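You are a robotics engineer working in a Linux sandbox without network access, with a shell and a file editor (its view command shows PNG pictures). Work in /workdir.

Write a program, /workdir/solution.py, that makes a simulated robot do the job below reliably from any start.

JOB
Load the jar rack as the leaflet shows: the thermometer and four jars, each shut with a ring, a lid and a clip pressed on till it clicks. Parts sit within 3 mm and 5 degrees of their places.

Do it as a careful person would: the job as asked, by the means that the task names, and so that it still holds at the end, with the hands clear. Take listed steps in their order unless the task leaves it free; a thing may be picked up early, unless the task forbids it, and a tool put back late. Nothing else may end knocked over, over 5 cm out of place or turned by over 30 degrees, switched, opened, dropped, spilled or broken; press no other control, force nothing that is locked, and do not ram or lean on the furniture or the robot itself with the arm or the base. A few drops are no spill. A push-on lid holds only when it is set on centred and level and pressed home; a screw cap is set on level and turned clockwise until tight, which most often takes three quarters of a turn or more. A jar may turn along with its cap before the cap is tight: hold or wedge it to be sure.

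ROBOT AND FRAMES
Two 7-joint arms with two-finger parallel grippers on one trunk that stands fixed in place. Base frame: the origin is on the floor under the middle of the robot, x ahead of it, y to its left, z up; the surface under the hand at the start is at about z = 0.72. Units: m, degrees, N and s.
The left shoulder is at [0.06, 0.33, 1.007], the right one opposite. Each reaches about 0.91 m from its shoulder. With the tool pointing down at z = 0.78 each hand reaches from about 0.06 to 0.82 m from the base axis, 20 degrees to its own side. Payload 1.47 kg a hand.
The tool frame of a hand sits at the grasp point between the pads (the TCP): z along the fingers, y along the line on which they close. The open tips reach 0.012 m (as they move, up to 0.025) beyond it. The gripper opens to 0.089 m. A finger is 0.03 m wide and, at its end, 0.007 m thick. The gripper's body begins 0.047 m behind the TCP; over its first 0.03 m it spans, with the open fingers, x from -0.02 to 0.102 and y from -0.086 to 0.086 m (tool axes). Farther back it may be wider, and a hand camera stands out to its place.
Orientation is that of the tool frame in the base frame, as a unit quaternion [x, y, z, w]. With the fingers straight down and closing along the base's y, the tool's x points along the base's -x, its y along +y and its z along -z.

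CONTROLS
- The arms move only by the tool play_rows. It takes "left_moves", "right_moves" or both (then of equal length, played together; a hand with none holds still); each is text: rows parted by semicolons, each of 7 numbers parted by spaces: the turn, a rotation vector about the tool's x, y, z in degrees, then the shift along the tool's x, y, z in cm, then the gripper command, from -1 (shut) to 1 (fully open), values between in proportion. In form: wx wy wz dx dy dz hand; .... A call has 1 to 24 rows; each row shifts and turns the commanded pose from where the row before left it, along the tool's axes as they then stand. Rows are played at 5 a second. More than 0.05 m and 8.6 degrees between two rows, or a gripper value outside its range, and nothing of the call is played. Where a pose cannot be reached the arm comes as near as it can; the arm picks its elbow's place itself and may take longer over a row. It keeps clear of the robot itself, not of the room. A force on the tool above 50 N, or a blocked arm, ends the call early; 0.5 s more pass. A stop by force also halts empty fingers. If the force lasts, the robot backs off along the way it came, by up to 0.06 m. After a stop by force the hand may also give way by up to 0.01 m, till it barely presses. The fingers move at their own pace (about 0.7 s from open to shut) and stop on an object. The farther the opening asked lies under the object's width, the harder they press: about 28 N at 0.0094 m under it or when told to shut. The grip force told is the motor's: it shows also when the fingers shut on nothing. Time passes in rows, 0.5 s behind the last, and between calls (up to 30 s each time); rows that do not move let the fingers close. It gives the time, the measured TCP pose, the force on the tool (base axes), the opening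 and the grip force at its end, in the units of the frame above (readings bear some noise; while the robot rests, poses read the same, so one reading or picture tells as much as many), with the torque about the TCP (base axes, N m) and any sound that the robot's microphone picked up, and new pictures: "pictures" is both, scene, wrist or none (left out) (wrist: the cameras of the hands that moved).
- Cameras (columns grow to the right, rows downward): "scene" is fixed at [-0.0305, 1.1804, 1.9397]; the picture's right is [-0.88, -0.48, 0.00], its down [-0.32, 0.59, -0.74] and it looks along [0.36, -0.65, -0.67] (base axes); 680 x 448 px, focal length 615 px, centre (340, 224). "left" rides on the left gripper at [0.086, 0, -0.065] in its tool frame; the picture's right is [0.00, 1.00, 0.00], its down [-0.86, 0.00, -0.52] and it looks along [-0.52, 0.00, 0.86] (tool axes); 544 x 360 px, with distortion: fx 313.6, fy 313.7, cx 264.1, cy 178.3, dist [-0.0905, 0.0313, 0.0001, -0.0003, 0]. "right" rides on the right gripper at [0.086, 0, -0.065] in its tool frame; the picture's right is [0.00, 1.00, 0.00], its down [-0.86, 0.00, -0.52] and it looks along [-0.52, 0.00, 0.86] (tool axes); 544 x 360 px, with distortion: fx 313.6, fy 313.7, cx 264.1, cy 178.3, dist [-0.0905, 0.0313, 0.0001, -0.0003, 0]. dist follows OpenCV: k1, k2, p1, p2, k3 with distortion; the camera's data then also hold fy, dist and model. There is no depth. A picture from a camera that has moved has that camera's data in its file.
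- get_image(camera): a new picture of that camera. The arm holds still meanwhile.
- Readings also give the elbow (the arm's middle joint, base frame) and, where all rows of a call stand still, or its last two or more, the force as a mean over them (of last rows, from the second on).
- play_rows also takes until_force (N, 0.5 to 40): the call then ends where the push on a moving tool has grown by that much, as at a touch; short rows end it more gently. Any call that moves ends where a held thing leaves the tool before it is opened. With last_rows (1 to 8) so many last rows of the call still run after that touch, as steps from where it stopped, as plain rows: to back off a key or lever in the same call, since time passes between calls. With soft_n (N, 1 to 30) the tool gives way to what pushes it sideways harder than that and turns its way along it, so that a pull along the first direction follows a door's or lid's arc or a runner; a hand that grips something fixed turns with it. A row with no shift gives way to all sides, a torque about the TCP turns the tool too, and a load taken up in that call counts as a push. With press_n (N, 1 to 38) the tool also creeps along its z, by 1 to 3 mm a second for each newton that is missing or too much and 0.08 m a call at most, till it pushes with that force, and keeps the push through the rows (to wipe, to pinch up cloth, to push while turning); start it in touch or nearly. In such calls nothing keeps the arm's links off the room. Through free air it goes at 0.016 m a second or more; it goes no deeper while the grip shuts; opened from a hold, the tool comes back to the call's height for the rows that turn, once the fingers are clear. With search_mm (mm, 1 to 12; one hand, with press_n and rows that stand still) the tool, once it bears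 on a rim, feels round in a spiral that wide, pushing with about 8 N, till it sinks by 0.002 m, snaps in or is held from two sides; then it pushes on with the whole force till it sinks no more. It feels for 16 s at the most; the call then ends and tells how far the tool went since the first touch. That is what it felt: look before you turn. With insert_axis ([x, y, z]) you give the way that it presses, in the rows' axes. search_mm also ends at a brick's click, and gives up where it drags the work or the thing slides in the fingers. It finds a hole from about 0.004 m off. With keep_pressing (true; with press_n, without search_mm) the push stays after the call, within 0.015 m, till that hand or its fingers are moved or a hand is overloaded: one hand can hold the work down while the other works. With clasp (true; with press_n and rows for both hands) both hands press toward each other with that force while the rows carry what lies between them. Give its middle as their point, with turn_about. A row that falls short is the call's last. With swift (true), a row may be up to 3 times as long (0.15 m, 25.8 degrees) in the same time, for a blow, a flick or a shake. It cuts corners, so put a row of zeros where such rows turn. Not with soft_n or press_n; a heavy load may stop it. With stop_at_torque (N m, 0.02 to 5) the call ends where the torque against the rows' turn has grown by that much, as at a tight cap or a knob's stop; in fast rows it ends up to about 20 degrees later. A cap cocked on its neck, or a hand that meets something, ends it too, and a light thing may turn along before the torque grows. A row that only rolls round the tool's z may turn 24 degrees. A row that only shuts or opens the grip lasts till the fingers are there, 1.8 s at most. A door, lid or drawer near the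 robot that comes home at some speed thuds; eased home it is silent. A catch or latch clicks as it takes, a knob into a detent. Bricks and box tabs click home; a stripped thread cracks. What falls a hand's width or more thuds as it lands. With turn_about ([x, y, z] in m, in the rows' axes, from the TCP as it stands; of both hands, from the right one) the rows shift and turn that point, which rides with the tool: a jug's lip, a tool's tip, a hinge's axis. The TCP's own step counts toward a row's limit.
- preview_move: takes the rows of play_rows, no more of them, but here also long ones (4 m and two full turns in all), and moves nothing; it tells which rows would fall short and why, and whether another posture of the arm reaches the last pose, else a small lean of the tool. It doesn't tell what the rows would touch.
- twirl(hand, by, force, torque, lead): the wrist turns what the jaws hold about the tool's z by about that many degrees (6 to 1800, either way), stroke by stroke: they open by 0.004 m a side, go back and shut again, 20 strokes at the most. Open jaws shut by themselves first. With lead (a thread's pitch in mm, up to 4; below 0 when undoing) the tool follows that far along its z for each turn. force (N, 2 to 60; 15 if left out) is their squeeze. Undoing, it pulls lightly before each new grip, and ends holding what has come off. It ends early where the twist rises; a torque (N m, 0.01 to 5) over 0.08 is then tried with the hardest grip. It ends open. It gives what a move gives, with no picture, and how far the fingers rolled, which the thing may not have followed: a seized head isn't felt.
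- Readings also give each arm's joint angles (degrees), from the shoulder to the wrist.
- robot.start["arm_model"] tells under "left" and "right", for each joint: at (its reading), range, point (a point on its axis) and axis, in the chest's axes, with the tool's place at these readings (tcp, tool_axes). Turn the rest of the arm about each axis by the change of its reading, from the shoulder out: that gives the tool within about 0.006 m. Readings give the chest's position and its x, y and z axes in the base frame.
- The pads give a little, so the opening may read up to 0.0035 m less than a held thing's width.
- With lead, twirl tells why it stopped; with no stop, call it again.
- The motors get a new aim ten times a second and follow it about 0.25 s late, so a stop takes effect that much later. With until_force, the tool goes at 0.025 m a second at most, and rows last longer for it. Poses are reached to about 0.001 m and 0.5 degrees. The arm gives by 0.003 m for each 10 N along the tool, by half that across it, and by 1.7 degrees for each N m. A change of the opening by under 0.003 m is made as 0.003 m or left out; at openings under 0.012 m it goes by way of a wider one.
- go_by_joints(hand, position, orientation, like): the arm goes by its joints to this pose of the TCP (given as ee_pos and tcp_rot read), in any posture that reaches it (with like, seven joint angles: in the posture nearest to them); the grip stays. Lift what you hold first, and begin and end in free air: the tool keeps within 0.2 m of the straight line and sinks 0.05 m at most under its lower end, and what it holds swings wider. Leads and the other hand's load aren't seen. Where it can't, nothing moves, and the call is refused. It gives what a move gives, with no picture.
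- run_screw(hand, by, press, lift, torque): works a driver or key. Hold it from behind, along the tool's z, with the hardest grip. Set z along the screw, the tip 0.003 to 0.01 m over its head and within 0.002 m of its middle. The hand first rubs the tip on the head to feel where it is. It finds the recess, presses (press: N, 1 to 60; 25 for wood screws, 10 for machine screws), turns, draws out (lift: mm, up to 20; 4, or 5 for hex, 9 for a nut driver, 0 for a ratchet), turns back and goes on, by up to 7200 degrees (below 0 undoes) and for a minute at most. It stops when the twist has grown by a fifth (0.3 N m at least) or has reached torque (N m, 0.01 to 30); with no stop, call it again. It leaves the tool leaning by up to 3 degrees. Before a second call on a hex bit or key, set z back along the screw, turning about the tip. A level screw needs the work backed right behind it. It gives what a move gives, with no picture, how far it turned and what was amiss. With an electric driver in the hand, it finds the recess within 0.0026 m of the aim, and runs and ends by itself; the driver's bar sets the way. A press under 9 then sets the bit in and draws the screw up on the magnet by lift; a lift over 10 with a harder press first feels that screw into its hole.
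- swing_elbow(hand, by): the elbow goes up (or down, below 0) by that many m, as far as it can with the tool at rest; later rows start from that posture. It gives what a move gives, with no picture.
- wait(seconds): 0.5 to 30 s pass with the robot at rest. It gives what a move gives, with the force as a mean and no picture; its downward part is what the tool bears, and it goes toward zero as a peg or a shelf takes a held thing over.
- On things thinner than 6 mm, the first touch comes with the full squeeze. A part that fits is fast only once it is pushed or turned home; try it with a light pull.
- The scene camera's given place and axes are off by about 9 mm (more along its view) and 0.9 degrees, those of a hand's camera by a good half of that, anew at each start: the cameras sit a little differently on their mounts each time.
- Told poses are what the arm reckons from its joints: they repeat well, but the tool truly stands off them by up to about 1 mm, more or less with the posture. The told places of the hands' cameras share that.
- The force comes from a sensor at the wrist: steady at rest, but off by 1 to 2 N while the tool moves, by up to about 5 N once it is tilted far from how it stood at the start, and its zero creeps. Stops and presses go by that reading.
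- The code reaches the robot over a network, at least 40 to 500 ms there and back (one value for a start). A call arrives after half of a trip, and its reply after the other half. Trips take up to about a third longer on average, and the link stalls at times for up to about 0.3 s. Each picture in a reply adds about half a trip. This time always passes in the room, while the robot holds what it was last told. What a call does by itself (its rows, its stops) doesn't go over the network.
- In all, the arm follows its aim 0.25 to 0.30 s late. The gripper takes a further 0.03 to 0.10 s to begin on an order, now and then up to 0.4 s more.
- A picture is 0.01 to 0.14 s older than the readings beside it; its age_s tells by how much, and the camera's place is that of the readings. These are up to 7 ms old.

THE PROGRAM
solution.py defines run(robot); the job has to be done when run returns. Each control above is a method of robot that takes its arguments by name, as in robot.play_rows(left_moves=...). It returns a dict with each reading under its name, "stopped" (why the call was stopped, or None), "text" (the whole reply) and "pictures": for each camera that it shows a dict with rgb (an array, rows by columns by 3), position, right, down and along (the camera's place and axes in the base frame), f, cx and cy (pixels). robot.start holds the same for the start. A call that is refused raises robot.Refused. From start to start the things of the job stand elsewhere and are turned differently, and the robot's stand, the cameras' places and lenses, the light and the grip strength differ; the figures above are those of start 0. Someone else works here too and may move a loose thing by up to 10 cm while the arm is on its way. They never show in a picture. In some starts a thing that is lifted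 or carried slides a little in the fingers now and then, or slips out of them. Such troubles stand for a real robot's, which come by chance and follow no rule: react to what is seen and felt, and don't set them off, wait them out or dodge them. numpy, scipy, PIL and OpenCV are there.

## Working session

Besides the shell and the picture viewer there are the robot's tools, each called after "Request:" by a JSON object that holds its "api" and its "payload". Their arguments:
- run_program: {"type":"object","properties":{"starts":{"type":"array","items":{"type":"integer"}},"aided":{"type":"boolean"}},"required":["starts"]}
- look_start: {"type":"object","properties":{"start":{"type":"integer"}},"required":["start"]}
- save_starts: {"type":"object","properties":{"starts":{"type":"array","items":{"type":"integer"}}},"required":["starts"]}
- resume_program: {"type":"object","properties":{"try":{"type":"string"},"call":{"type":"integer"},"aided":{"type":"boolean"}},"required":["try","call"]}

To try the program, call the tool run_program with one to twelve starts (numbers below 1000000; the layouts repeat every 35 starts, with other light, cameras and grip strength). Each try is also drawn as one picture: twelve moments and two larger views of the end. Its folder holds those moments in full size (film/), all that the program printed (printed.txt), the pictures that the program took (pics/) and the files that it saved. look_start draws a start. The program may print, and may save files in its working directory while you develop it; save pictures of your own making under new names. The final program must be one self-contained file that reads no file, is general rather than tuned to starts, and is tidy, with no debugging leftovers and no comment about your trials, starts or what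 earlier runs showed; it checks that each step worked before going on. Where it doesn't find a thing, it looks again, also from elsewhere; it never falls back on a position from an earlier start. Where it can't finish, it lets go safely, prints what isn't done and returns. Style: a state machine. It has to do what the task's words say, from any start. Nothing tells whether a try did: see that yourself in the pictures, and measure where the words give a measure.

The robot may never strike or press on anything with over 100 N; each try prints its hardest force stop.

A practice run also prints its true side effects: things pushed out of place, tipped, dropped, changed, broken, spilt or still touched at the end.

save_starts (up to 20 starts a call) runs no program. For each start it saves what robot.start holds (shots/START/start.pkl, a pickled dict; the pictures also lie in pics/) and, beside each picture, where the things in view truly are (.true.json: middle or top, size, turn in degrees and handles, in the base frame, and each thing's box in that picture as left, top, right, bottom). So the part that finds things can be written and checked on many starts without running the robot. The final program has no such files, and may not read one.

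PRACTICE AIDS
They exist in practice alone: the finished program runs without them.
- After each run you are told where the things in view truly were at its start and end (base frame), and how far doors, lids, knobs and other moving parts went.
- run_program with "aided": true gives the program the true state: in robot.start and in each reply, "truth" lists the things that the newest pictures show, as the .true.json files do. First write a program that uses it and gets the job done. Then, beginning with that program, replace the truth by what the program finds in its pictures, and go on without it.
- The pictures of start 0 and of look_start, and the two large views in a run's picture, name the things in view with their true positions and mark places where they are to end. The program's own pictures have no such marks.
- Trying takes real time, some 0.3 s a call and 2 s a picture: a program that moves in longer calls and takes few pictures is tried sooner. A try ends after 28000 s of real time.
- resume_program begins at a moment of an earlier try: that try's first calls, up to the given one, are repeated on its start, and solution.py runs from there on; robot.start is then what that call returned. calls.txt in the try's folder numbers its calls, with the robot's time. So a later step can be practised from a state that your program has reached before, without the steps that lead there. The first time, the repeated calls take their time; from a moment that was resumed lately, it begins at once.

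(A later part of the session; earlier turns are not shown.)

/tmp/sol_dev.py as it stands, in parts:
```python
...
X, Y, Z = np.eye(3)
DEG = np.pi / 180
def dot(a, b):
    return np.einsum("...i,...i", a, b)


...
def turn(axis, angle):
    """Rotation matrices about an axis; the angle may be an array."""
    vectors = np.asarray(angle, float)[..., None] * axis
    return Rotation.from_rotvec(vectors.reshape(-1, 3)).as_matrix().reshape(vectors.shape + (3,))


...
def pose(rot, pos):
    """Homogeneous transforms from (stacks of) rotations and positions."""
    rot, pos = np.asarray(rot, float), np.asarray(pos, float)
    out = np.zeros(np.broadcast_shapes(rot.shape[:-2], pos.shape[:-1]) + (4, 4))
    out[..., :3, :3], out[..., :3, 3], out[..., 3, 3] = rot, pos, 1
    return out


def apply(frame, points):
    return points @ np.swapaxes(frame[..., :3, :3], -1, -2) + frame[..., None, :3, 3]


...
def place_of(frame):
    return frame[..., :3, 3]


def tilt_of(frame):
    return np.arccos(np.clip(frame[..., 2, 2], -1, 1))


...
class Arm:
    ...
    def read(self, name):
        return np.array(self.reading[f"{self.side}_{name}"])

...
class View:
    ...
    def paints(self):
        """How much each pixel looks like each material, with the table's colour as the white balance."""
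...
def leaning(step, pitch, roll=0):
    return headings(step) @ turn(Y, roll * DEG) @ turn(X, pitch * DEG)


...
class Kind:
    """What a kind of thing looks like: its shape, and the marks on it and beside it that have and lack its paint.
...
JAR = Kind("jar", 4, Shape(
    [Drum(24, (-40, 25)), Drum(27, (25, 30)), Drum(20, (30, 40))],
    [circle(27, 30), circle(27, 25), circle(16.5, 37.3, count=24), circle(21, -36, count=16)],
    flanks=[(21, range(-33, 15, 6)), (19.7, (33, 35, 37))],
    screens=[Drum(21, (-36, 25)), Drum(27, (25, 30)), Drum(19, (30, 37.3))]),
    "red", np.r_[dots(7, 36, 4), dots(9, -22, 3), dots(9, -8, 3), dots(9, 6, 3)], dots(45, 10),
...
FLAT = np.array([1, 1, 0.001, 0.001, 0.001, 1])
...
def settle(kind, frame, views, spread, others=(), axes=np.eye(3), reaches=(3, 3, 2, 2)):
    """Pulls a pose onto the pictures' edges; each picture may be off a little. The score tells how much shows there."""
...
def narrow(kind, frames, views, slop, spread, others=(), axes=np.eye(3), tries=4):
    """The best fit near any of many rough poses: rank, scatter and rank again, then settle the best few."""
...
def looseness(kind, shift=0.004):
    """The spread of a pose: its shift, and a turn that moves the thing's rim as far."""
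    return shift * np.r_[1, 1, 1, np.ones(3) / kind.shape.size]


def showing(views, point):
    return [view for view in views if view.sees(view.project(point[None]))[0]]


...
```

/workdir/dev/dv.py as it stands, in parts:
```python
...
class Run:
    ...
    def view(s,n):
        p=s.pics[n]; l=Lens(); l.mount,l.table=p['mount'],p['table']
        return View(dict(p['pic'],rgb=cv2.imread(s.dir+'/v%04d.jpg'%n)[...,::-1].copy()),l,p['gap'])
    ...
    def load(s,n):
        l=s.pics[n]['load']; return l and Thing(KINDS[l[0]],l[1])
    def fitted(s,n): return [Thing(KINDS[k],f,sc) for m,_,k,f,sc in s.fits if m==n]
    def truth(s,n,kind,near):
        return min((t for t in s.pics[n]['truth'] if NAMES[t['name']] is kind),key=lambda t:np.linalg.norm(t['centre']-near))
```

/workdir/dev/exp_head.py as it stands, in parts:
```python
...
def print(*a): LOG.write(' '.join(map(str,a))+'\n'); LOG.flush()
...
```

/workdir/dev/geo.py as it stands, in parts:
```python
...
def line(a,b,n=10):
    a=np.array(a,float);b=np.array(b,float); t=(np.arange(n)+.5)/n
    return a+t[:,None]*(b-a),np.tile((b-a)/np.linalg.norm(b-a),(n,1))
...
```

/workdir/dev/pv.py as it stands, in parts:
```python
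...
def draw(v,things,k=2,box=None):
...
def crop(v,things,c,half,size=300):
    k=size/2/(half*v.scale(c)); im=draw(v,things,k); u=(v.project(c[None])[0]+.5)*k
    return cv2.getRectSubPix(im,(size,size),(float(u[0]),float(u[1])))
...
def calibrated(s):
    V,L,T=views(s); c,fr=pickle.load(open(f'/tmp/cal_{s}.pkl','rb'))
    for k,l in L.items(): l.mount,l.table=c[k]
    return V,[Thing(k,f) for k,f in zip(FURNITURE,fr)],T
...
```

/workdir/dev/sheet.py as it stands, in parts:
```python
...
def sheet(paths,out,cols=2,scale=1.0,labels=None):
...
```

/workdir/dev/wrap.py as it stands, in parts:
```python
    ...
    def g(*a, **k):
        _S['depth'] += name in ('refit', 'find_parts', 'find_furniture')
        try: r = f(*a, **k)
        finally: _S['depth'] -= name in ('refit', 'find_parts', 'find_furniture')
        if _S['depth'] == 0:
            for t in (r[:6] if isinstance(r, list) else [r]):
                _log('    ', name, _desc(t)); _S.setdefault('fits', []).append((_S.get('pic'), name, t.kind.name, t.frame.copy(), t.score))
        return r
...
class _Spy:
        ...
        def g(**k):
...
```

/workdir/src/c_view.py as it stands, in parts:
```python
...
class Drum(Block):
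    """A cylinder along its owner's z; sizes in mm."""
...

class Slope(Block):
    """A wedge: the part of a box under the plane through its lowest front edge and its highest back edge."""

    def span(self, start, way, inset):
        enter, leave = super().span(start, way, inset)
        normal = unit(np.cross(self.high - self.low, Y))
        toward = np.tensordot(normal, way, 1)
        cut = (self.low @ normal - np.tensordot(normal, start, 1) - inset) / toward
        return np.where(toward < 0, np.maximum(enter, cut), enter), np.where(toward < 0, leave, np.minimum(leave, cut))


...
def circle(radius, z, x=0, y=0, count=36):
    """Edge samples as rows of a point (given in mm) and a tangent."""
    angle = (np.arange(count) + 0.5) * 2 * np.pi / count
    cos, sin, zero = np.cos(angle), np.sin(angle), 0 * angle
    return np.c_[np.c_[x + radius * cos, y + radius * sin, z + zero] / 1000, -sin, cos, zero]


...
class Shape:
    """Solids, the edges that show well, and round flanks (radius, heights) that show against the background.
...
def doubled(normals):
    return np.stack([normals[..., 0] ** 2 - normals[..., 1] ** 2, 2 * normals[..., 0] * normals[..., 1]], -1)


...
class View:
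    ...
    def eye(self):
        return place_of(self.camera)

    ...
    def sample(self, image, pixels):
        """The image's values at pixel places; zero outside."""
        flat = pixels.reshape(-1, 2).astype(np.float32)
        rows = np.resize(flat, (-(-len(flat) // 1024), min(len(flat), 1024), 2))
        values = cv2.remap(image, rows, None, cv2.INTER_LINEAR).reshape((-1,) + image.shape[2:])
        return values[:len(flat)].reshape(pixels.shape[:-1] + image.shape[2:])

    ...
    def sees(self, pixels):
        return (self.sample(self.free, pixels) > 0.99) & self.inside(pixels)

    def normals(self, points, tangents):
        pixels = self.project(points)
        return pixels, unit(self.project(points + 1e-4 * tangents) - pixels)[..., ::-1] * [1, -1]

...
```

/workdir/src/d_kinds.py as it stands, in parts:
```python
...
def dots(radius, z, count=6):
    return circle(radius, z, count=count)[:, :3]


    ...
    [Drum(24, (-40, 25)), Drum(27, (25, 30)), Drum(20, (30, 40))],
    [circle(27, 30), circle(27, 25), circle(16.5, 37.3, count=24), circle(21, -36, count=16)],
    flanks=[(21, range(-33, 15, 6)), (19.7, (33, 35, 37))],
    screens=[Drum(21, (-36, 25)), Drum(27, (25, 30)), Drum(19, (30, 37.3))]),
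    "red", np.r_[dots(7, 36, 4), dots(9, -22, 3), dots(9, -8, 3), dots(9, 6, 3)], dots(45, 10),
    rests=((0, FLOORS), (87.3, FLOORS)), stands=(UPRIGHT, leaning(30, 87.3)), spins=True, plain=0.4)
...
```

View /workdir/out/a.png

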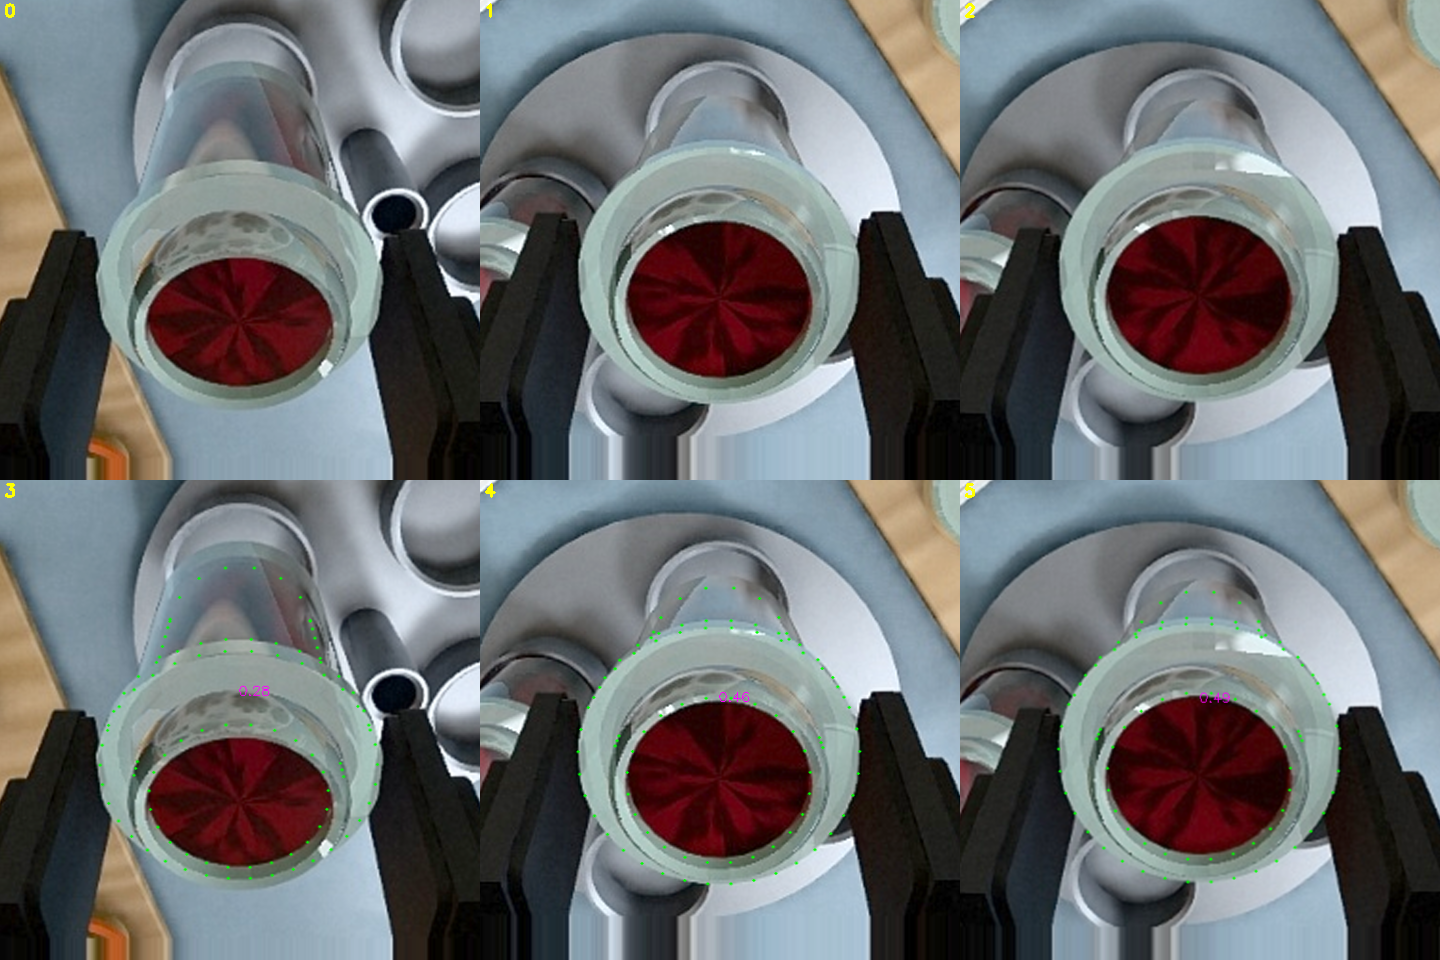

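```bash
cd /workdir; cut -c1-200 runs/018_start43/log.txt | grep -v "look \|SEARCH" | sed -n 1,140p
```

```text
SURVEY #0 t=0 cpu=0
     find_furniture rack 0.49 (644.1 75.9 720.0) t0.0 y86.5 ERR [ -0.9   1.9 -31. ] t0 y-94.0
     find_furniture jar b 0.29 (622.5 -208.7 720.0) t0.0 y0.2
     find_furniture lid b 0.54 (622.5 -209.2 720.0) t0.0 y0.3
     find_furniture leafl 0.64 (785.6 61.7 720.0) t0.0 y0.0
SURVEY #22 t=47 cpu=9
     find_furniture rack 0.47 (644.2 75.9 720.0) t0.0 y86.6 ERR [ -0.8   1.9 -31. ] t0 y-94.0
     find_furniture jar b 0.60 (621.2 332.2 720.0) t0.0 y-0.1
     find_furniture lid b 0.57 (622.4 -209.0 720.0) t0.0 y0.3
     find_furniture leafl 0.65 (785.8 61.7 720.0) t0.0 y0.0
     find_parts jar 0.57 (625.8 297.6 769.0) t0.0 ERR [-0.2 -0.4 -0. ] t0 y-136.0
     find_parts jar 0.43 (632.9 438.4 769.0) t0.0 ERR [-0.1 -0.6  0. ] t0 y-173.0
     find_parts jar 0.41 (721.6 436.2 769.0) t0.0 ERR [-0.4 -0.8 -0. ] t0 y-36.0
     find_parts ring 0.70 (536.9 361.5 740.5) t0.0 ERR [-0.1 -0.5  0.5] t0 y-90.0
     find_parts ring 0.69 (536.9 424.4 740.5) t0.0 ERR [-0.1 -0.6  0.5] t0 y-90.0
     find_parts ring 0.68 (536.9 298.7 740.5) t0.0 ERR [-0.1 -0.3  0.5] t0 y-90.0
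     find_parts ring 0.67 (537.0 235.8 740.5) t0.0 ERR [-0.  -0.2  0.5] t0 y-90.0
     find_parts lid 0.51 (666.8 -122.1 737.0) t0.0 ERR [-0.2 -0.1 -0. ] t0 y-90.0
     find_parts lid 0.51 (657.5 -198.0 737.0) t0.0 ERR [-0.5  0.  -0. ] t0 y5.0
     find_parts lid 0.50 (576.6 -122.1 737.0) t0.0 ERR [-0.4 -0.1 -0. ] t0 y-90.0
     find_parts lid 0.45 (576.4 -206.9 737.0) t0.0 ERR [-0.6  0.1 -0. ] t0 y-90.0
     find_parts clip 0.55 (480.1 -288.8 730.5) t88.8 y-41.0 ERR [-0.9  1.2 -0.5] t90 y-41.0
     find_parts clip 0.50 (764.3 -157.3 740.7) t143.5 y1.6 ERR [ 0.3  0.7 -0.3] t145 y-178.0
     find_parts clip 0.48 (576.0 -346.0 735.0) t90.0 y153.8
     find_parts therm 0.45 (692.0 239.8 798.0) t0.0 ERR [ 0.  -0.2  0. ] t0 y-90.0
     find_parts jar 0.42 (633.2 438.3 769.0) t0.0 ERR [ 0.2 -0.7  0. ] t0 y-173.0
     refit jar 0.41 (633.2 438.3 769.0) t0.0 ERR [ 0.2 -0.7  0. ] t0 y-173.0
     find_parts lid 0.59 (577.2 -122.5 737.0) t0.0 ERR [ 0.2 -0.5 -0. ] t0 y-90.0
     refit lid 0.59 (577.2 -122.5 737.0) t0.0 ERR [ 0.2 -0.5 -0. ] t0 y-90.0
     find_parts lid 0.51 (577.1 -207.5 737.0) t0.0 ERR [ 0.1 -0.5 -0. ] t0 y-90.0
     refit lid 0.50 (577.1 -207.5 737.0) t0.0 ERR [ 0.1 -0.5 -0. ] t0 y-90.0
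     find_parts clip 0.60 (481.1 -289.6 729.9) t90.5 y-41.1 ERR [ 0.1  0.4 -1.1] t90 y-41.0
     refit clip 0.59 (481.1 -289.6 730.0) t91.1 y-41.1 ERR [ 0.1  0.4 -1. ] t90 y-41.0
     find_parts clip 0.47 (764.4 -158.1 739.9) t144.0 y1.8 ERR [ 0.4 -0.1 -1.1] t145 y-178.0
     refit clip 0.47 (764.4 -158.1 739.9) t144.1 y1.8 ERR [ 0.4 -0.1 -1.1] t145 y-178.0
     find_parts clip 0.71 (575.7 -346.5 735.0) t90.0 y154.0 ERR [-1.3 -0.5 -0. ] t90 y154.0
     find_parts clip 0.32 (578.9 -326.3 745.9) t157.2 y-26.1 ERR [ 1.9 19.7 10.9] t90 y154.0
     refit clip 0.71 (575.7 -346.5 735.0) t90.0 y154.0 ERR [-1.3 -0.5 -0. ] t90 y154.0
CHOOSE #92 t=248 cpu=55
  MOVE jar 0.57 (625.8 297.6 769.0) t0.0 ERR [ 0.8  1.6 -0. ] t0 y-136.0 left hold 0 10>10 seat 0 [685.   28.3 769. ] t0 held [-4.8  0.  45. ] cost 2.0
GRASP #92 t=248 cpu=60
     narrow jar 0.45 (625.2 295.9 769.0) t0.0 ERR [ 0.2 -0.1  0. ] t0 y-136.0
  #99 play_rows  [621.1 296.2 814.4] F [-0.2  0.3  0.1] gap 73.6/74.00 0.00N 
    left -0.4
  #100 play_rows  [621.3 296.1 814.9] F [0.  0.3 0.4] gap 53.6/44.50 23.20N 
CARRY #101 t=277 cpu=60
     narrow jar 0.32 (687.0 27.8 838.5) t0.3 ERR [ 0.  -0.2  1.5] t0 y-155.0
     narrow jar 0.31 (689.7 27.9 839.0) t3.1 ERR [ 2.7 -0.1  2. ] t0 y-155.0
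    load [-4.2  0.  44. ] change [ 0.6  0.  -1.1] [-0. -0. -0.]
     narrow rack 0.29 (644.9 74.0 720.0) t0.0 y86.5 ERR [ -0.1   0.  -31. ] t0 y-94.0
PUT #103 t=280 cpu=60
  #104 play_rows  [680.7  29.8 883.6] F [-0.2  0.3 -2.1] gap 53.6/44.50 23.90N 
  #105 play_rows  [680.7  30.  814.9] F [-0.3  0.3 -1.3] gap 53.6/44.50 23.10N stopped in row 12 (left hand): the force on the tool changed
    left 0.8
VERIFY #108 t=290 cpu=60
     narrow jar 0.47 (684.2 28.8 769.0) t0.0 ERR [ 0.2 -0.2 -0. ] t0 y-155.0
     narrow jar 0.47 (685.8 28.5 769.3) t2.6 ERR [ 1.8 -0.5  0.3] t0 y-155.0
CHOOSE #109 t=290 cpu=60
  MOVE jar 0.41 (633.2 438.3 769.0) t0.0 ERR [-0.8  1.3  0. ] t0 y-173.0 left hold 0 0>0 seat 3 [604.6 119.5 769. ] t0 held [-0.   0.  45.5] cost 2.0
GRASP #109 t=290 cpu=63
     narrow jar 0.44 (634.3 436.4 769.0) t0.0 ERR [ 0.3 -0.6 -0. ] t0 y-173.0
  #114 play_rows  [633.8 435.9 815.8] F [-0.2  0.2  0.1] gap 74.1/74.00 0.00N 
    left 0.5
  #115 play_rows  [633.9 436.  815.9] F [0.3 0.6 0.3] gap 54.1/44.50 22.90N 
  #116 play_rows  [634.2 436.8 885.5] F [-0.2  0.4  0.2] gap 44.7/44.50 0.00N stopped in row 7 (left hand): the held thing left the tool;  stopped in row 7 (left hand): the held thing left the tool; t
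  TROUBLE a move was stopped: stopped in row 7 (left hand): the held thing left the tool; the commanded pose is now the measured one
RECOVER #116 t=307 cpu=63
  #120 play_rows  [634.4 436.6 822.5] F [-0.2  0.4  0.4] gap 44.7/44.50 0.10N stopped in row 9 (left hand): the force on the tool changed 
    left 7.2
     find_parts jar 0.54 (685.5 367.3 769.0) t0.0 ERR [ 0.5  0.3 -0. ] t0 y-43.0
     find_parts jar 0.42 (632.9 435.8 769.0) t0.0 ERR [-0.1 -0.2 -0. ] t0 y-171.0
     find_parts jar 0.41 (685.7 366.7 769.0) t0.0 ERR [ 0.7 -0.3 -0. ] t0 y-43.0
     refit jar 0.41 (685.7 366.7 769.0) t0.0 ERR [ 0.7 -0.3 -0. ] t0 y-43.0
     find_parts jar 0.45 (632.9 435.7 769.0) t0.0 ERR [-0.1 -0.3 -0. ] t0 y-171.0
     refit jar 0.46 (632.9 435.7 769.0) t0.0 ERR [-0.1 -0.3 -0. ] t0 y-171.0
CHOOSE #135 t=338 cpu=68
  MOVE jar 0.41 (685.7 366.7 769.0) t0.0 ERR [ 0.7 -0.3 -0. ] t0 y-43.0 left hold 0 0>0 seat 3 [604.6 119.5 769. ] t0 held [-0.   0.  45.5] cost 2.0
GRASP #135 t=338 cpu=71
     narrow jar 0.40 (685.7 366.9 769.0) t0.0 ERR [ 0.7 -0.1  0. ] t0 y-43.0
  #140 play_rows  [685.1 367.4 814.9] F [-0.2  0.5  0.1] gap 74.1/74.00 0.00N 
    left -0.6
  #141 play_rows  [685.2 367.3 815.3] F [-0.7  0.1  0.5] gap 54.1/44.50 23.90N 
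CARRY #142 t=355 cpu=71
     narrow jar 0.21 (604.3 121.8 838.8) t0.2 ERR [0.3 1.8 1.8] t0 y72.0
     narrow jar 0.30 (604.0 120.3 838.1) t1.2 ERR [0.  0.3 1.1] t0 y72.0
    load [ 0.6 -0.  44. ] change [ 0.6 -0.  -1.5] [-0.4 -1.3  0. ]
     narrow rack 0.30 (644.5 74.3 720.0) t0.0 y86.2 ERR [ -0.5   0.3 -31. ] t0 y-94.0
PUT #144 t=359 cpu=72
  #145 play_rows  [604.2 118.  883.3] F [-0.2  0.5 -2. ] gap 54.1/44.50 24.00N 
  #146 play_rows  [603.6 119.3 815.4] F [-0.2  0.3 -1.9] gap 54.1/44.50 23.40N stopped in row 12 (left hand): the force on the tool changed
    left 1.2
VERIFY #149 t=370 cpu=72
     narrow jar 0.33 (604.4 120.6 769.0) t0.0 ERR [ 0.4  0.6 -0. ] t0 y72.0
     narrow jar 0.38 (604.4 122.6 770.7) t2.9 ERR [0.4 2.6 1.7] t0 y72.0
CHOOSE #150 t=370 cpu=72
  MOVE jar 0.46 (632.9 435.7 769.0) t0.0 ERR [-0.1 -0.3 -0. ] t0 y-171.0 left hold 0 0>0 seat 1 [598.7  34.3 769. ] t0 held [-0.   0.  45.5] cost 2.0
GRASP #150 t=370 cpu=74
     narrow jar 0.43 (633.0 435.7 769.0) t0.0 ERR [ 0.  -0.3  0. ] t0 y-171.0
  #155 play_rows  [632.2 436.6 814.7] F [-0.1  0.4  0.3] gap 74.1/74.00 0.10N 
    left -0.5
  #156 play_rows  [632.3 436.6 815.8] F [-0.4  0.2  0.6] gap 53.6/44.50 23.30N 
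CARRY #157 t=388 cpu=74
  #159 play_rows  [598.6  33.4 884.2] F [ 0.   0.4 -2. ] gap 53.6/44.50 23.00N 
     narrow jar 0.30 (598.7 36.5 839.7) t0.3 ERR [-0.3  1.5  1.7] t1 y-10.0
     narrow jar 0.39 (599.3 34.9 835.0) t2.5 ERR [ 0.3 -0.1 -3. ] t1 y-10.0
    load [ 0.8  0.4 48.6] change [0.8 0.4 3.2] [-0.6  2.1 -0. ]
     narrow rack 0.30 (644.3 74.7 720.0) t0.0 y86.6 ERR [ -0.7   0.7 -31. ] t0 y-94.0
PUT #160 t=395 cpu=74
  #161 play_rows  [599.1  34.8 885. ] F [-0.1  0.4 -1.8] gap 53.6/44.50 22.80N 
  #162 play_rows  [599.6  35.4 816.4] F [-0.2  0.4 -1.9] gap 53.6/44.50 23.30N stopped in row 13 (left hand): the force on the tool changed
    left -2.6
VERIFY #165 t=406 cpu=74
     narrow jar 0.34 (598.0 34.9 769.0) t0.0 ERR [-0.  -0.1  0. ] t0 y-12.0
     narrow jar 0.34 (596.1 34.4 766.0) t3.8 ERR [-1.9 -0.6 -3. ] t0 y-12.0
CHOOSE #166 t=406 cpu=74
SURVEY #166 t=406 cpu=74
  #168 swing_elbow 0.032013979636529966 [ 434.3  385.  1104.9] F [-0.4  0.  -0.7] gap 88.9/0.00 0.20N 
     find_furniture rack 0.30 (644.2 73.9 720.0) t0.0 y86.1 ERR [ -0.8  -0.1 -31. ] t0 y-94.0
     find_furniture jar b 0.69 (621.0 327.4 720.0) t0.0 y-0.8
     find_furniture lid b 0.73 (621.1 -210.1 720.0) t0.0 y0.1
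     find_furniture leafl 0.80 (785.9 59.8 720.0) t0.0 y-0.1
     find_parts jar 0.36 (808.8 318.7 745.8) t87.3 ERR [-3.2 -0.3  0.8] t87 y-79.0
     find_parts ring 0.70 (536.8 360.6 740.5) t0.0 ERR [-0.2 -0.4  0.5] t0 y-91.0
     find_parts ring 0.69 (535.3 234.7 740.5) t0.0 ERR [-0.7 -0.3  0.5] t0 y-91.0
     find_parts ring 0.67 (536.0 297.7 740.5) t0.0 ERR [ 0.  -0.3  0.5] t0 y-91.0
     find_parts ring 0.51 (538.6 423.4 736.0) t14.7 ERR [ 0.6 -0.6 -4. ] t0 y-91.0
     find_parts lid 0.53 (657.2 -197.6 737.0) t0.0 ERR [-0.8  0.4 -0. ] t0 y5.0
     find_parts lid 0.53 (666.5 -121.8 737.0) t0.0 ERR [-0.5  0.2 -0. ] t0 y-90.0
     find_parts lid 0.48 (576.0 -121.8 737.0) t0.0 ERR [-1.   0.2 -0. ] t0 y-90.0
     find_parts lid 0.43 (576.8 -206.9 737.0) t0.0 ERR [-0.2  0.1 -0. ] t0 y-90.0
     find_parts clip 0.44 (764.1 -157.5 740.6) t143.7 y0.8 ERR [ 0.1  0.5 -0.4] t145 y-178.0
     find_parts clip 0.43 (480.3 -289.2 729.7) t86.4 y-40.9 ERR [-0.7  0.8 -1.3] t90 y-41.0
     find_parts therm 0.41 (690.3 236.5 798.0) t0.0 ERR [-0.7 -0.5  0. ] t0 y-88.0
     find_parts ring 0.68 (514.1 385.3 740.5) t0.0 ERR [ 0.1 -0.7  0.5] t0 y-91.0
     find_parts ring 0.67 (515.4 448.2 740.5) t0.0 ERR [ 0.4 -0.8  0.5] t0 y-91.0
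     refit ring 0.68 (514.1 385.3 740.5) t0.0 ERR [ 0.1 -0.7  0.5] t0 y-91.0
     find_parts lid 0.56 (577.2 -122.6 737.0) t0.0 ERR [ 0.2 -0.6 -0. ] t0 y-90.0
     refit lid 0.57 (577.2 -122.6 737.0) t0.0 ERR [ 0.2 -0.6 -0. ] t0 y-90.0
     find_parts lid 0.52 (577.2 -207.6 737.0) t0.0 ERR [ 0.2 -0.6 -0. ] t0 y-90.0
     refit lid 0.53 (577.2 -207.6 737.0) t0.0 ERR [ 0.2 -0.6 -0. ] t0 y-90.0
```

```bash
cd /workdir; ls /tmp/cal_*.pkl /tmp/scene_*.pkl 2>/dev/null | wc -l; cat dev/t2.py dev/par.sh dev/data.py; dev/r <<'E'
V,F,T=calibrated(43); print([v.tag for v in V]); print([t for t in T if t['name']=='cherry jar'])
E
```

```text
30
from pv import *
kinds=[k for k in PARTS if k.name[0] in sys.argv[1]]
for s in map(int,sys.argv[3:]):
    V,F,T=calibrated(s); H=[v for v in V if v.tag==sys.argv[2]]; things=list(F); res={}
    for k in kinds:
        t0=time.time(); P=Planes(H,(.66,F[0].place[1]),(.3,.55)); found=find_parts(k,P,things); things+=found[:k.count]; res[k.name]=[(f.frame,f.score) for f in found]
        print(s,k.name[:5],'%.0fs'%(time.time()-t0),report(found[:k.count+2],T,k),flush=True)
    pickle.dump(res,open(f'/tmp/parts_{s}_{sys.argv[1]}{sys.argv[2]}.pkl','wb'))
#!/bin/bash
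# par.sh script args : runs on both halves of the data sets
python "$@" 35 36 42 47 55 60 59 65 > /tmp/a1.txt 2>&1 & sleep 1.5; python "$@" 43 46 52 53 57 66 39 > /tmp/a2.txt 2>&1; wait; cat /tmp/a1.txt /tmp/a2.txt
import pickle,glob,cv2,numpy as np
def load(s):
    f=sorted(glob.glob(f'/workdir/runs/*_start{s}/data.pkl'))[-1]
    d=pickle.load(open(f,'rb'))
    for v in d['views']: v['pic']['rgb']=cv2.imdecode(v['pic']['rgb'],1)
    return d
['high', 'high', 'high', 'rack', 'fingers', 'rack', 'rack', 'low', 'low', 'low', 'low', 'high', 'high', 'high', 'rack', 'fingers', 'rack', 'rack', 'low', 'low', 'low', 'low', 'low', 'low', 'low', 'low', 'low']
[{'name': 'cherry jar', 'centre': [0.633, 0.439, 0.769], 'size': [0.054, 0.054, 0.08], 'yaw': -173.0, 'tilt': 0, 'foot_top_z': [0.729, 0.809]}, {'name': 'cherry jar', 'centre': [0.626, 0.298, 0.769], 'size': [0.054, 0.054, 0.08], 'yaw': -136.0, 'tilt': 0, 'foot_top_z': [0.729, 0.809]}, {'name': 'cherry jar', 'centre': [0.722, 0.437, 0.769], 'size': [0.054, 0.054, 0.08], 'yaw': -36.0, 'tilt': 0, 'foot_top_z': [0.729, 0.809]}, {'name': 'cherry jar', 'centre': [0.812, 0.319, 0.745], 'size': [0.054, 0.054, 0.08], 'yaw': -79.0, 'tilt': 87, 'foot_top_z': [0.713, 0.778]}]
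```

```bash
cd /workdir; python - <<'E'
import re
p='src/c_view.py'; s=open(p).read()
s=s.replace('''class Slope(Block):''','''class Wall(Drum):
    """A tube's wall, as a ray meets it on its way into the hollow, or else on its way out."""

    def __init__(self, radii, z, inward):
        super().__init__(radii[1], z)
        self.hollow, self.inward = Drum(radii[0], (-9000, 9000)), inward

    def span(self, start, way, inset):
        enter, leave = super().span(start, way, inset)
        into, out = self.hollow.span(start, way, -inset)
        return (enter, np.minimum(leave, into)) if self.inward else (np.maximum(enter, out), leave)


class Slope(Block):''')
open(p,'w').write(s)
E
dev/r <<'E'
top=Kind('jar',4,Shape(JAR.shape.solids,[circle(27,30),circle(27,25),circle(16.5,40),circle(16.5,35)],screens=[Drum(24,(-40,25)),Drum(27,(25,30)),Drum(19,(30,35)),Wall((16.5,19),(35,40),0),Wall((16.5,19),(35,40),1)]),'red',JAR.marks,JAR.beside,plain=.4)
R,Zs=np.arange(12,31,.25)/1000,np.arange(-44,44,.25)/1000
acc={k:[0,0] for k in ('near','far','flank','lnear','lflank')}
poses={}
def add(key,v,P,T):
    px,n=v.normals(P,T); g=dot(v.sample(cv2.GaussianBlur(v.grain,(0,0),.3),px),doubled(n)); w=v.sees(px)
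    acc[key][0]=acc[key][0]+g*w; acc[key][1]=acc[key][1]+w
for s in ALL:
    V,F,T=calibrated(s)
    for t in T:
        if t['name']!='cherry jar': continue
        c=np.array(t['centre']); L=[v for v in showing(V,c) if np.linalg.norm(v.eye-c)<.36]
        if len(L)<2: continue
        if t['tilt']==0: f=settle(top,pose(np.eye(3),c),L,FLAT*looseness(JAR)).frame
        else:
            f=max((narrow(JAR,pose(leaning(10,87.3),c),L,.002,FLAT*looseness(JAR)) for _ in [0]),key=lambda t:t.score).frame
        poses[s,tuple(c)]=f
        for v in L:
            e=apply(np.linalg.inv(f),v.eye[None])[0]; a0=np.arctan2(e[1],e[0]); d=np.hypot(*e[:2])
            pre='' if t['tilt']==0 else 'l'
            for key,angs in (('near',(-.6,-.3,0,.3,.6)),('far',(2.5,2.8,3.14,3.5,3.8))):
                if pre+key not in acc: continue
                for a in angs:
                    u=np.array([np.cos(a0+a),np.sin(a0+a),0]); P=R[None,:,None]*u+Zs[:,None,None]*Z
                    add(pre+key,v,apply(f,P.reshape(-1,3)).reshape(P.shape),f[:3,:3]@np.cross(Z,u))
            for side in (-1,1):
                a=a0+side*np.arccos(R/d); u=np.c_[np.cos(a),np.sin(a),0*a]; P=R[None,:,None]*u+Zs[:,None,None]*Z
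                add(pre+'flank',v,apply(f,P.reshape(-1,3)).reshape(P.shape),f[:3,2])
pickle.dump(poses,open('/tmp/jarposes.pkl','wb'))
ims=[]
for k,(a,n) in acc.items():
    im=cv2.resize(np.clip(a/(n+1e-6)*255,0,255).astype(np.uint8)[::-1],None,fx=3,fy=3); im=cv2.applyColorMap(im,cv2.COLORMAP_INFERNO)
    for r in range(12,31,2): cv2.putText(im,str(r),((r-12)*12-5,1050),0,.35,(255,255,255)); cv2.line(im,((r-12)*12+1,1030),((r-12)*12+1,1038),(255,255,255))
    for z in range(-40,44,5): cv2.putText(im,str(z),(0,int((44-z)*12)+2),0,.35,(0,255,0)); cv2.line(im,(215,int((44-z)*12)-2),(228,int((44-z)*12)-2),(0,255,0))
    ims.append(im); print(k,np.max(n))
sheet(ims,'out/a.png',5,1.0,list(acc))
E
```

```text
near 525
far 526
flank 210
lnear 90
lflank 36/tmp/scratch_5505.py:28: RuntimeWarning: invalid value encountered in arccos
  a=a0+side*np.arccos(R/d); u=np.c_[np.cos(a),np.sin(a),0*a]; P=R[None,:,None]*u+Zs[:,None,None]*Z
/tmp/scratch_5505.py:33: RuntimeWarning: invalid value encountered in cast
  im=cv2.resize(np.clip(a/(n+1e-6)*255,0,255).astype(np.uint8)[::-1],None,fx=3,fy=3); im=cv2.applyColorMap(im,cv2.COLORMAP_INFERNO)
```

View /workdir/out/a.png

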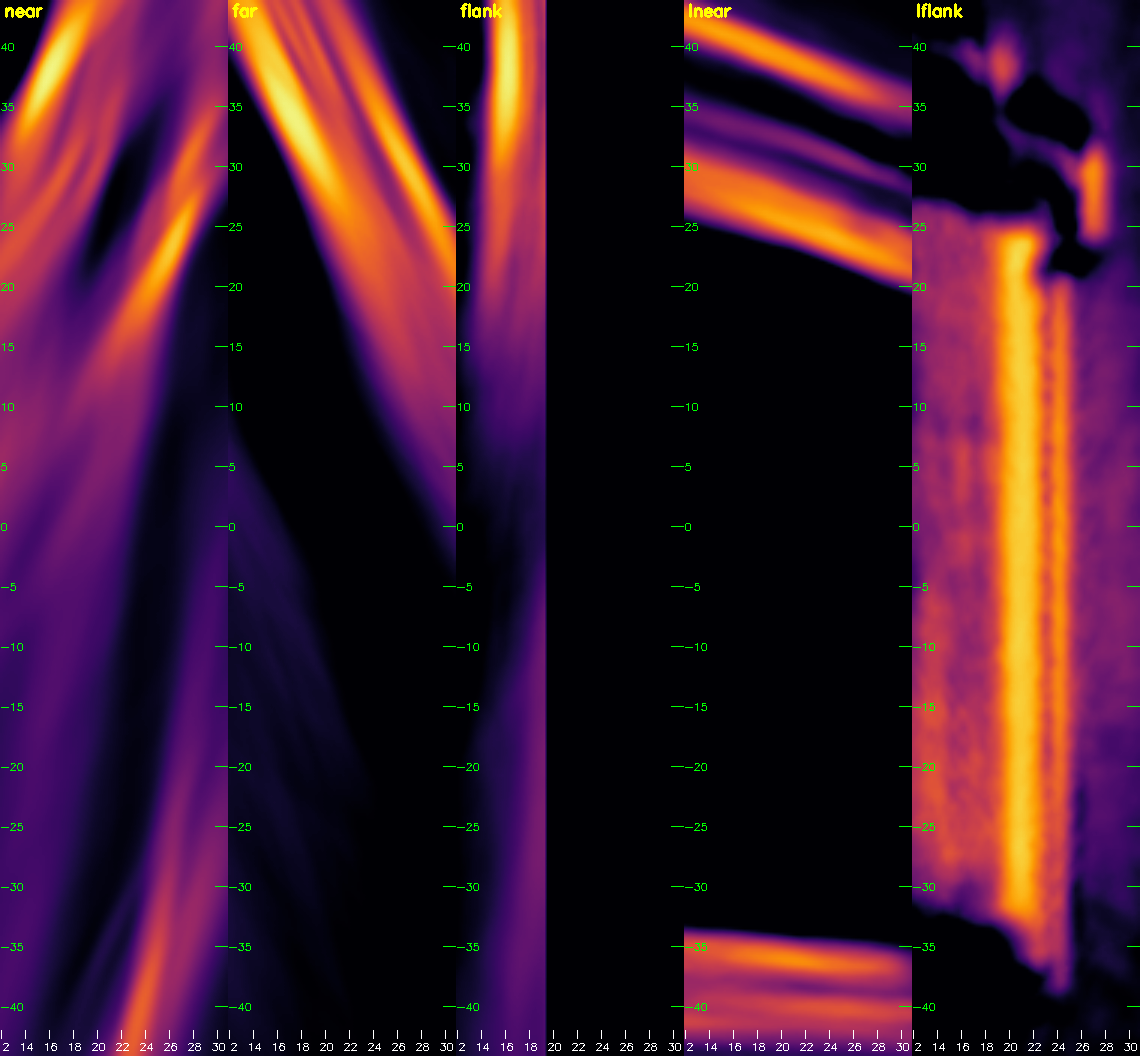

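```bash
cd /workdir; grep -n "class Wall" src/c_view.py; python - <<'E'
p='src/d_kinds.py'; s=open(p).read()
old=s[s.index('    [circle(27, 30), circle(27, 25), circle(16.5'):s.index('    "red", np.r_[dots(7, 36')]
new='''    [circle(27, 30), circle(27, 25), circle(17, 39.6, count=24), circle(17, 34.6, count=24),
     circle(21, -36, count=16), circle(23.6, -39.5, count=32)],
    flanks=[(21, range(-30, 22, 6)), (24, range(-30, 22, 12)), (19.3, (36, 38))],
    screens=[Drum(21, (-36, 25)), Drum(27, (25, 30)), Drum(19, (30, 34.6)), *tube((17, 19), (34.6, 39.6))]),
'''
s=s.replace(old,new); open(p,'w').write(s)
p='src/c_view.py'; s=open(p).read()
s=s.replace('''class Slope(Block):''','''def tube(radii, z):
    return [Wall(radii, z, inward) for inward in (True, False)]


class Slope(Block):''')
open(p,'w').write(s)
E
cat > /tmp/inhand.py <<'E'
for name in sys.argv[1:]:
    r=Run(name)
    for n,p in r.pics.items():
        l=r.load(n)
        if not l or l.kind is not JAR: continue
        v=r.view(n); fr=v.tool@l.frame
        t=r.truth(n,JAR,place_of(fr))
        if np.linalg.norm(t['centre']-place_of(fr))>.02: continue
        ax=v.tool[:3,:3]; out=[]
        for slop,free in ((0.003,(1,.1,1,.001,.001,.001)),(0.006,(1,.1,1,.1,1,.1))):
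            f=narrow(JAR,fr[None],[v],slop,looseness(JAR)*free,axes=ax); out.append('%.2f t%4.1f %s'%(f.score,tilt_of(f.frame)/DEG,1000*(f.place-t['centre'])))
        print(name,n,'true t',t['tilt'],'|',' | '.join(out))
E
dev/r 018_start35 018_start43 < /tmp/inhand.py
```

```text
53:class Wall(Drum):
018_start35 90 true t 3 | 0.27 t 0.1 [-2.3  1.3 -2.6] | 0.36 t22.8 [-9.2  4.1  8.2]
018_start35 92 true t 3 | 0.26 t 0.2 [ 2.1  0.  -1.4] | 0.36 t 3.5 [1.  0.5 0.8]
018_start35 141 true t 1 | 0.47 t 0.5 [ 0.  -0.6 -0.3] | 0.53 t13.3 [-4.8  2.3  4.6]
018_start35 143 true t 6 | 0.42 t 0.4 [-2.8  2.2 -2.2] | 0.53 t 5.8 [-5.1  3.  -0.7]
018_start35 148 true t 8 | 0.46 t 0.3 [-4.   2.3 -1.9] | 0.52 t 2.9 [-5.1  2.6 -1.4]
018_start35 213 true t 0 | 0.47 t 0.2 [ 0.5 -0.2 -0.2] | 0.48 t16.5 [-6.1  4.5  4.4]
018_start35 218 true t 2 | 0.44 t 0.1 [-1.   0.4 -2.1] | 0.50 t 6.1 [-4.7  0.6 -2.8]
018_start35 259 true t 16 | 0.21 t 0.5 [-1.   0.7 -0.2] | 0.43 t12.1 [ 1.7  1.2 -4.6]
018_start35 262 true t 3 | 0.22 t 0.4 [-2.   1.1 -1. ] | 0.32 t 7.2 [-3.8  1.4 -0.9]
018_start35 356 true t 0 | 0.46 t 0.5 [ 0.5 -0.2  0.1] | 0.48 t 2.6 [-1.2  0.3 -1.4]
018_start35 371 true t 0 | 0.39 t 0.2 [-0.  -0.4 -1.6] | 0.49 t 0.8 [1.1 0.7 1.2]
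018_start43 103 true t 0 | 0.29 t 0.3 [ 0.2 -0.4  0.5] | 0.36 t23.0 [-9.3  3.1  7. ]
018_start43 144 true t 0 | 0.22 t 0.2 [ 0.1  0.1 -0.5] | 0.26 t 3.3 [-0.4 -3.3 -1.5]
018_start43 160 true t 1 | 0.30 t 0.3 [ 0.1 -0.1 -0.5] | 0.33 t 0.9 [ 0.3 -1.5 -3. ]
```

```bash
cd /workdir; dev/r <<'E'
ims=[]
for name,n in (('018_start35',213),('018_start43',103)):
    r=Run(name); v=r.view(n); l=r.load(n); fr=v.tool@l.frame
    f=narrow(JAR,fr[None],[v],.003,looseness(JAR)*(1,.1,1,.001,.001,.001),axes=v.tool[:3,:3])
    ims+=[crop(v,[f],f.place+.015*Z,.045,760)]
sheet(ims,'out/a.png',2)
E
```

```text
(no output)
```

View /workdir/out/a.png

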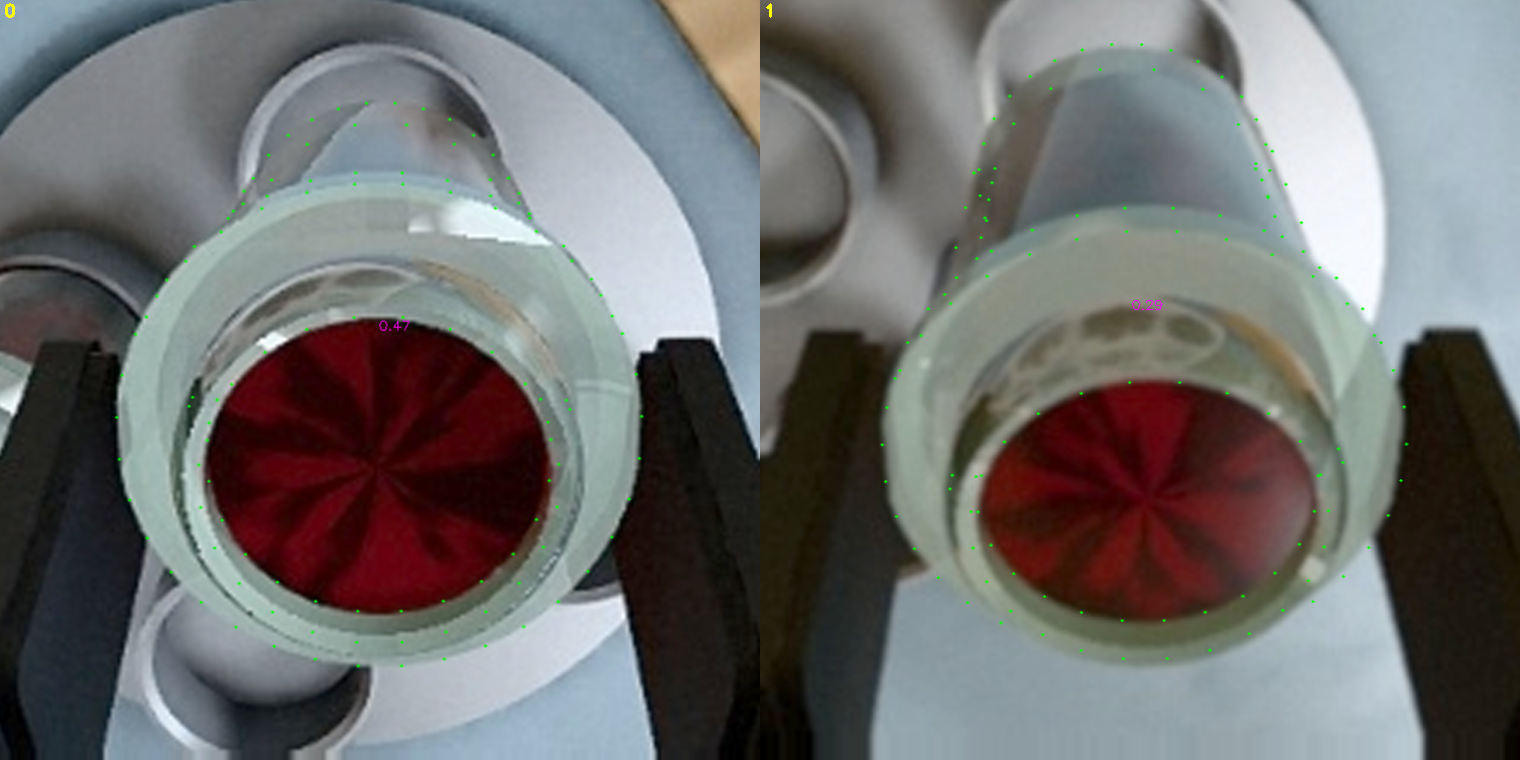

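```bash
cd /workdir; cat > /tmp/scan.py <<'E'
import copy
scr=[Drum(21, (-36, 25)), Drum(27, (25, 30)), Drum(19, (30, 34.6)), *tube((17, 19), (34.6, 39.6))]
shapes=dict(full=JAR.shape, top=Shape(JAR.shape.solids,[circle(26.8,30),circle(26.8,25),circle(17,39.6,count=48),circle(17,34.6,count=48)],screens=scr))
for name in sys.argv[1:]:
    r=Run(name)
    for n,p in r.pics.items():
        l=r.load(n)
        if not l or l.kind is not JAR: continue
        v=r.view(n); fr=v.tool@l.frame
        t=r.truth(n,JAR,place_of(fr))
        if np.linalg.norm(t['centre']-place_of(fr))>.02: continue
        ax=v.tool[:3,:3]; piv=pose(ax,apply(fr,.03*Z[None])[0]); out=[]
        for key,sh in shapes.items():
            K=copy.copy(JAR); K.shape=sh; K.plain=2
            fs=[narrow(K,(piv@pose(turn(Y,a*DEG),0*Z)@np.linalg.inv(piv)@fr)[None],[v],.002,looseness(JAR)*(1,.1,1,.03,.5,.03),axes=ax,tries=2) for a in range(-18,19,6)]
            fs.sort(key=lambda f:-f.score); f=fs[0]
            out.append('%.2f t%4.1f %s next %s'%(f.score,tilt_of(f.frame)/DEG,1000*(f.place-t['centre']),' '.join('%.2f/%.0f'%(g.score,tilt_of(g.frame)/DEG) for g in fs[1:4])))
        print(name[-2:],n,'true t',t['tilt'],'|',' | '.join(out))
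E
dev/r 018_start35 018_start43 < /tmp/scan.py
```

```text
35 90 true t 3 | 0.51 t 2.7 [1.2 0.2 0.7] next 0.42/1 0.40/7 0.39/3 | 0.53 t 4.8 [ 1.7 -0.1 -1.3] next 0.50/3 0.45/5 0.43/9
35 92 true t 3 | 0.53 t 3.5 [1.1 0.5 0.9] next 0.51/3 0.42/11 0.37/12 | 0.54 t 1.3 [ 1.4  0.1 -1.1] next 0.52/4 0.48/10 0.45/4
35 141 true t 1 | 0.55 t11.3 [-4.8  2.6 -0.6] next 0.49/1 0.48/16 0.47/3 | 0.57 t 1.5 [-2.4  1.  -3.2] next 0.57/18 0.54/3 0.52/3
35 143 true t 6 | 0.51 t 6.2 [-5.1  3.5  8.2] next 0.51/7 0.48/16 0.44/0 | 0.55 t10.6 [-6.4  4.5  0.8] next 0.52/7 0.52/7 0.52/8
35 148 true t 8 | 0.54 t 8.5 [-0.2  0.2 -0.4] next 0.54/9 0.53/3 0.52/5 | 0.58 t 6.4 [-6.2  3.7 -0.4] next 0.55/6 0.54/4 0.54/11
35 213 true t 0 | 0.52 t 0.7 [ 0.8 -0.3  0.1] next 0.51/12 0.47/4 0.44/15 | 0.56 t 2.3 [-2.   1.9 -3.4] next 0.54/17 0.54/4 0.54/1
35 218 true t 2 | 0.51 t 6.8 [-5.1  0.6 -2.7] next 0.51/12 0.48/2 0.46/3 | 0.56 t 2.5 [-2.4  0.6 -2.7] next 0.55/2 0.55/3 0.54/5
35 259 true t 16 | 0.46 t19.8 [3.3 0.7 0.3] next 0.41/12 0.31/8 0.27/3 | 0.54 t18.8 [1.4 0.6 0.5] next 0.53/18 0.49/11 0.30/4
35 262 true t 3 | 0.55 t 3.0 [-1.   0.7 -2. ] next 0.46/7 0.44/9 0.41/2 | 0.56 t 5.2 [-0.6  0.5  0.2] next 0.56/6 0.49/2 0.47/9
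35 356 true t 0 | 0.52 t11.6 [-4.3  3.3 -0.2] next 0.52/0 0.47/17 0.42/5 | 0.55 t11.6 [-4.1  3.2  0.1] next 0.54/18 0.54/3 0.53/10
35 371 true t 0 | 0.52 t 0.8 [1.1 0.6 1.2] next 0.48/4 0.40/5 0.34/8 | 0.59 t 1.6 [0.3 0.2 0.7] next 0.59/2 0.47/5 0.47/6
43 103 true t 0 | 0.45 t 0.4 [ 0.1 -0.4  0.7] next 0.37/2 0.33/4 0.32/20 | 0.44 t 0.4 [ 1.  -0.9  1.5] next 0.43/2 0.41/7 0.41/6
43 144 true t 0 | 0.44 t 0.5 [-0.   0.3  0.2] next 0.39/1 0.38/4 0.29/9 | 0.53 t 1.8 [-1.  -0.8 -0.4] next 0.52/1 0.46/1 0.40/6
43 160 true t 1 | 0.39 t 0.2 [-0.1  0.1 -0.2] next 0.38/3 0.30/2 0.28/9 | 0.49 t 0.6 [-0.3 -0.3 -0.3] next 0.47/1 0.46/2 0.42/7
```

```bash
cd /workdir; dev/r <<'E'
r=Run('018_start43'); ns=sorted(r.pics)[:8]; print(ns,[r.pics[n]['side'] for n in ns])
V=[r.view(n) for n in ns]
first={s:[n for n in sorted(r.pics) if r.pics[n]['side']==s] for s in ('left','right')}
for v,n in zip(V,ns):
    p=r.pics[first[r.pics[n]['side']][4]]; v.lens.mount,v.lens.table=p['mount'],p['table']
for s in first: print(s,1000*place_of(r.pics[first[s][4]]['mount']),1000*place_of(r.pics[first[s][-1]]['mount']),r.pics[first[s][4]]['table']*100)
H=[v for i,v in enumerate(V) if i%4!=3]
F=r.fitted(ns[-1]); 
sheet([np.hstack([draw(v,F,1),cv2.cvtColor(v.paints['wood'],cv2.COLOR_GRAY2BGR)]) for v in H],'out/a.png',2,.7)
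E
```

```text
[5, 7, 9, 11, 15, 17, 19, 21] ['left', 'left', 'left', 'left', 'right', 'right', 'right', 'right']
left [ 90.  -6. -61.] [ 88.4  -5.9 -60.1] [-14.5   5.5]
right [ 84.   2. -73.] [ 84.9   2.  -72.7] [-12.5   5.5]
```

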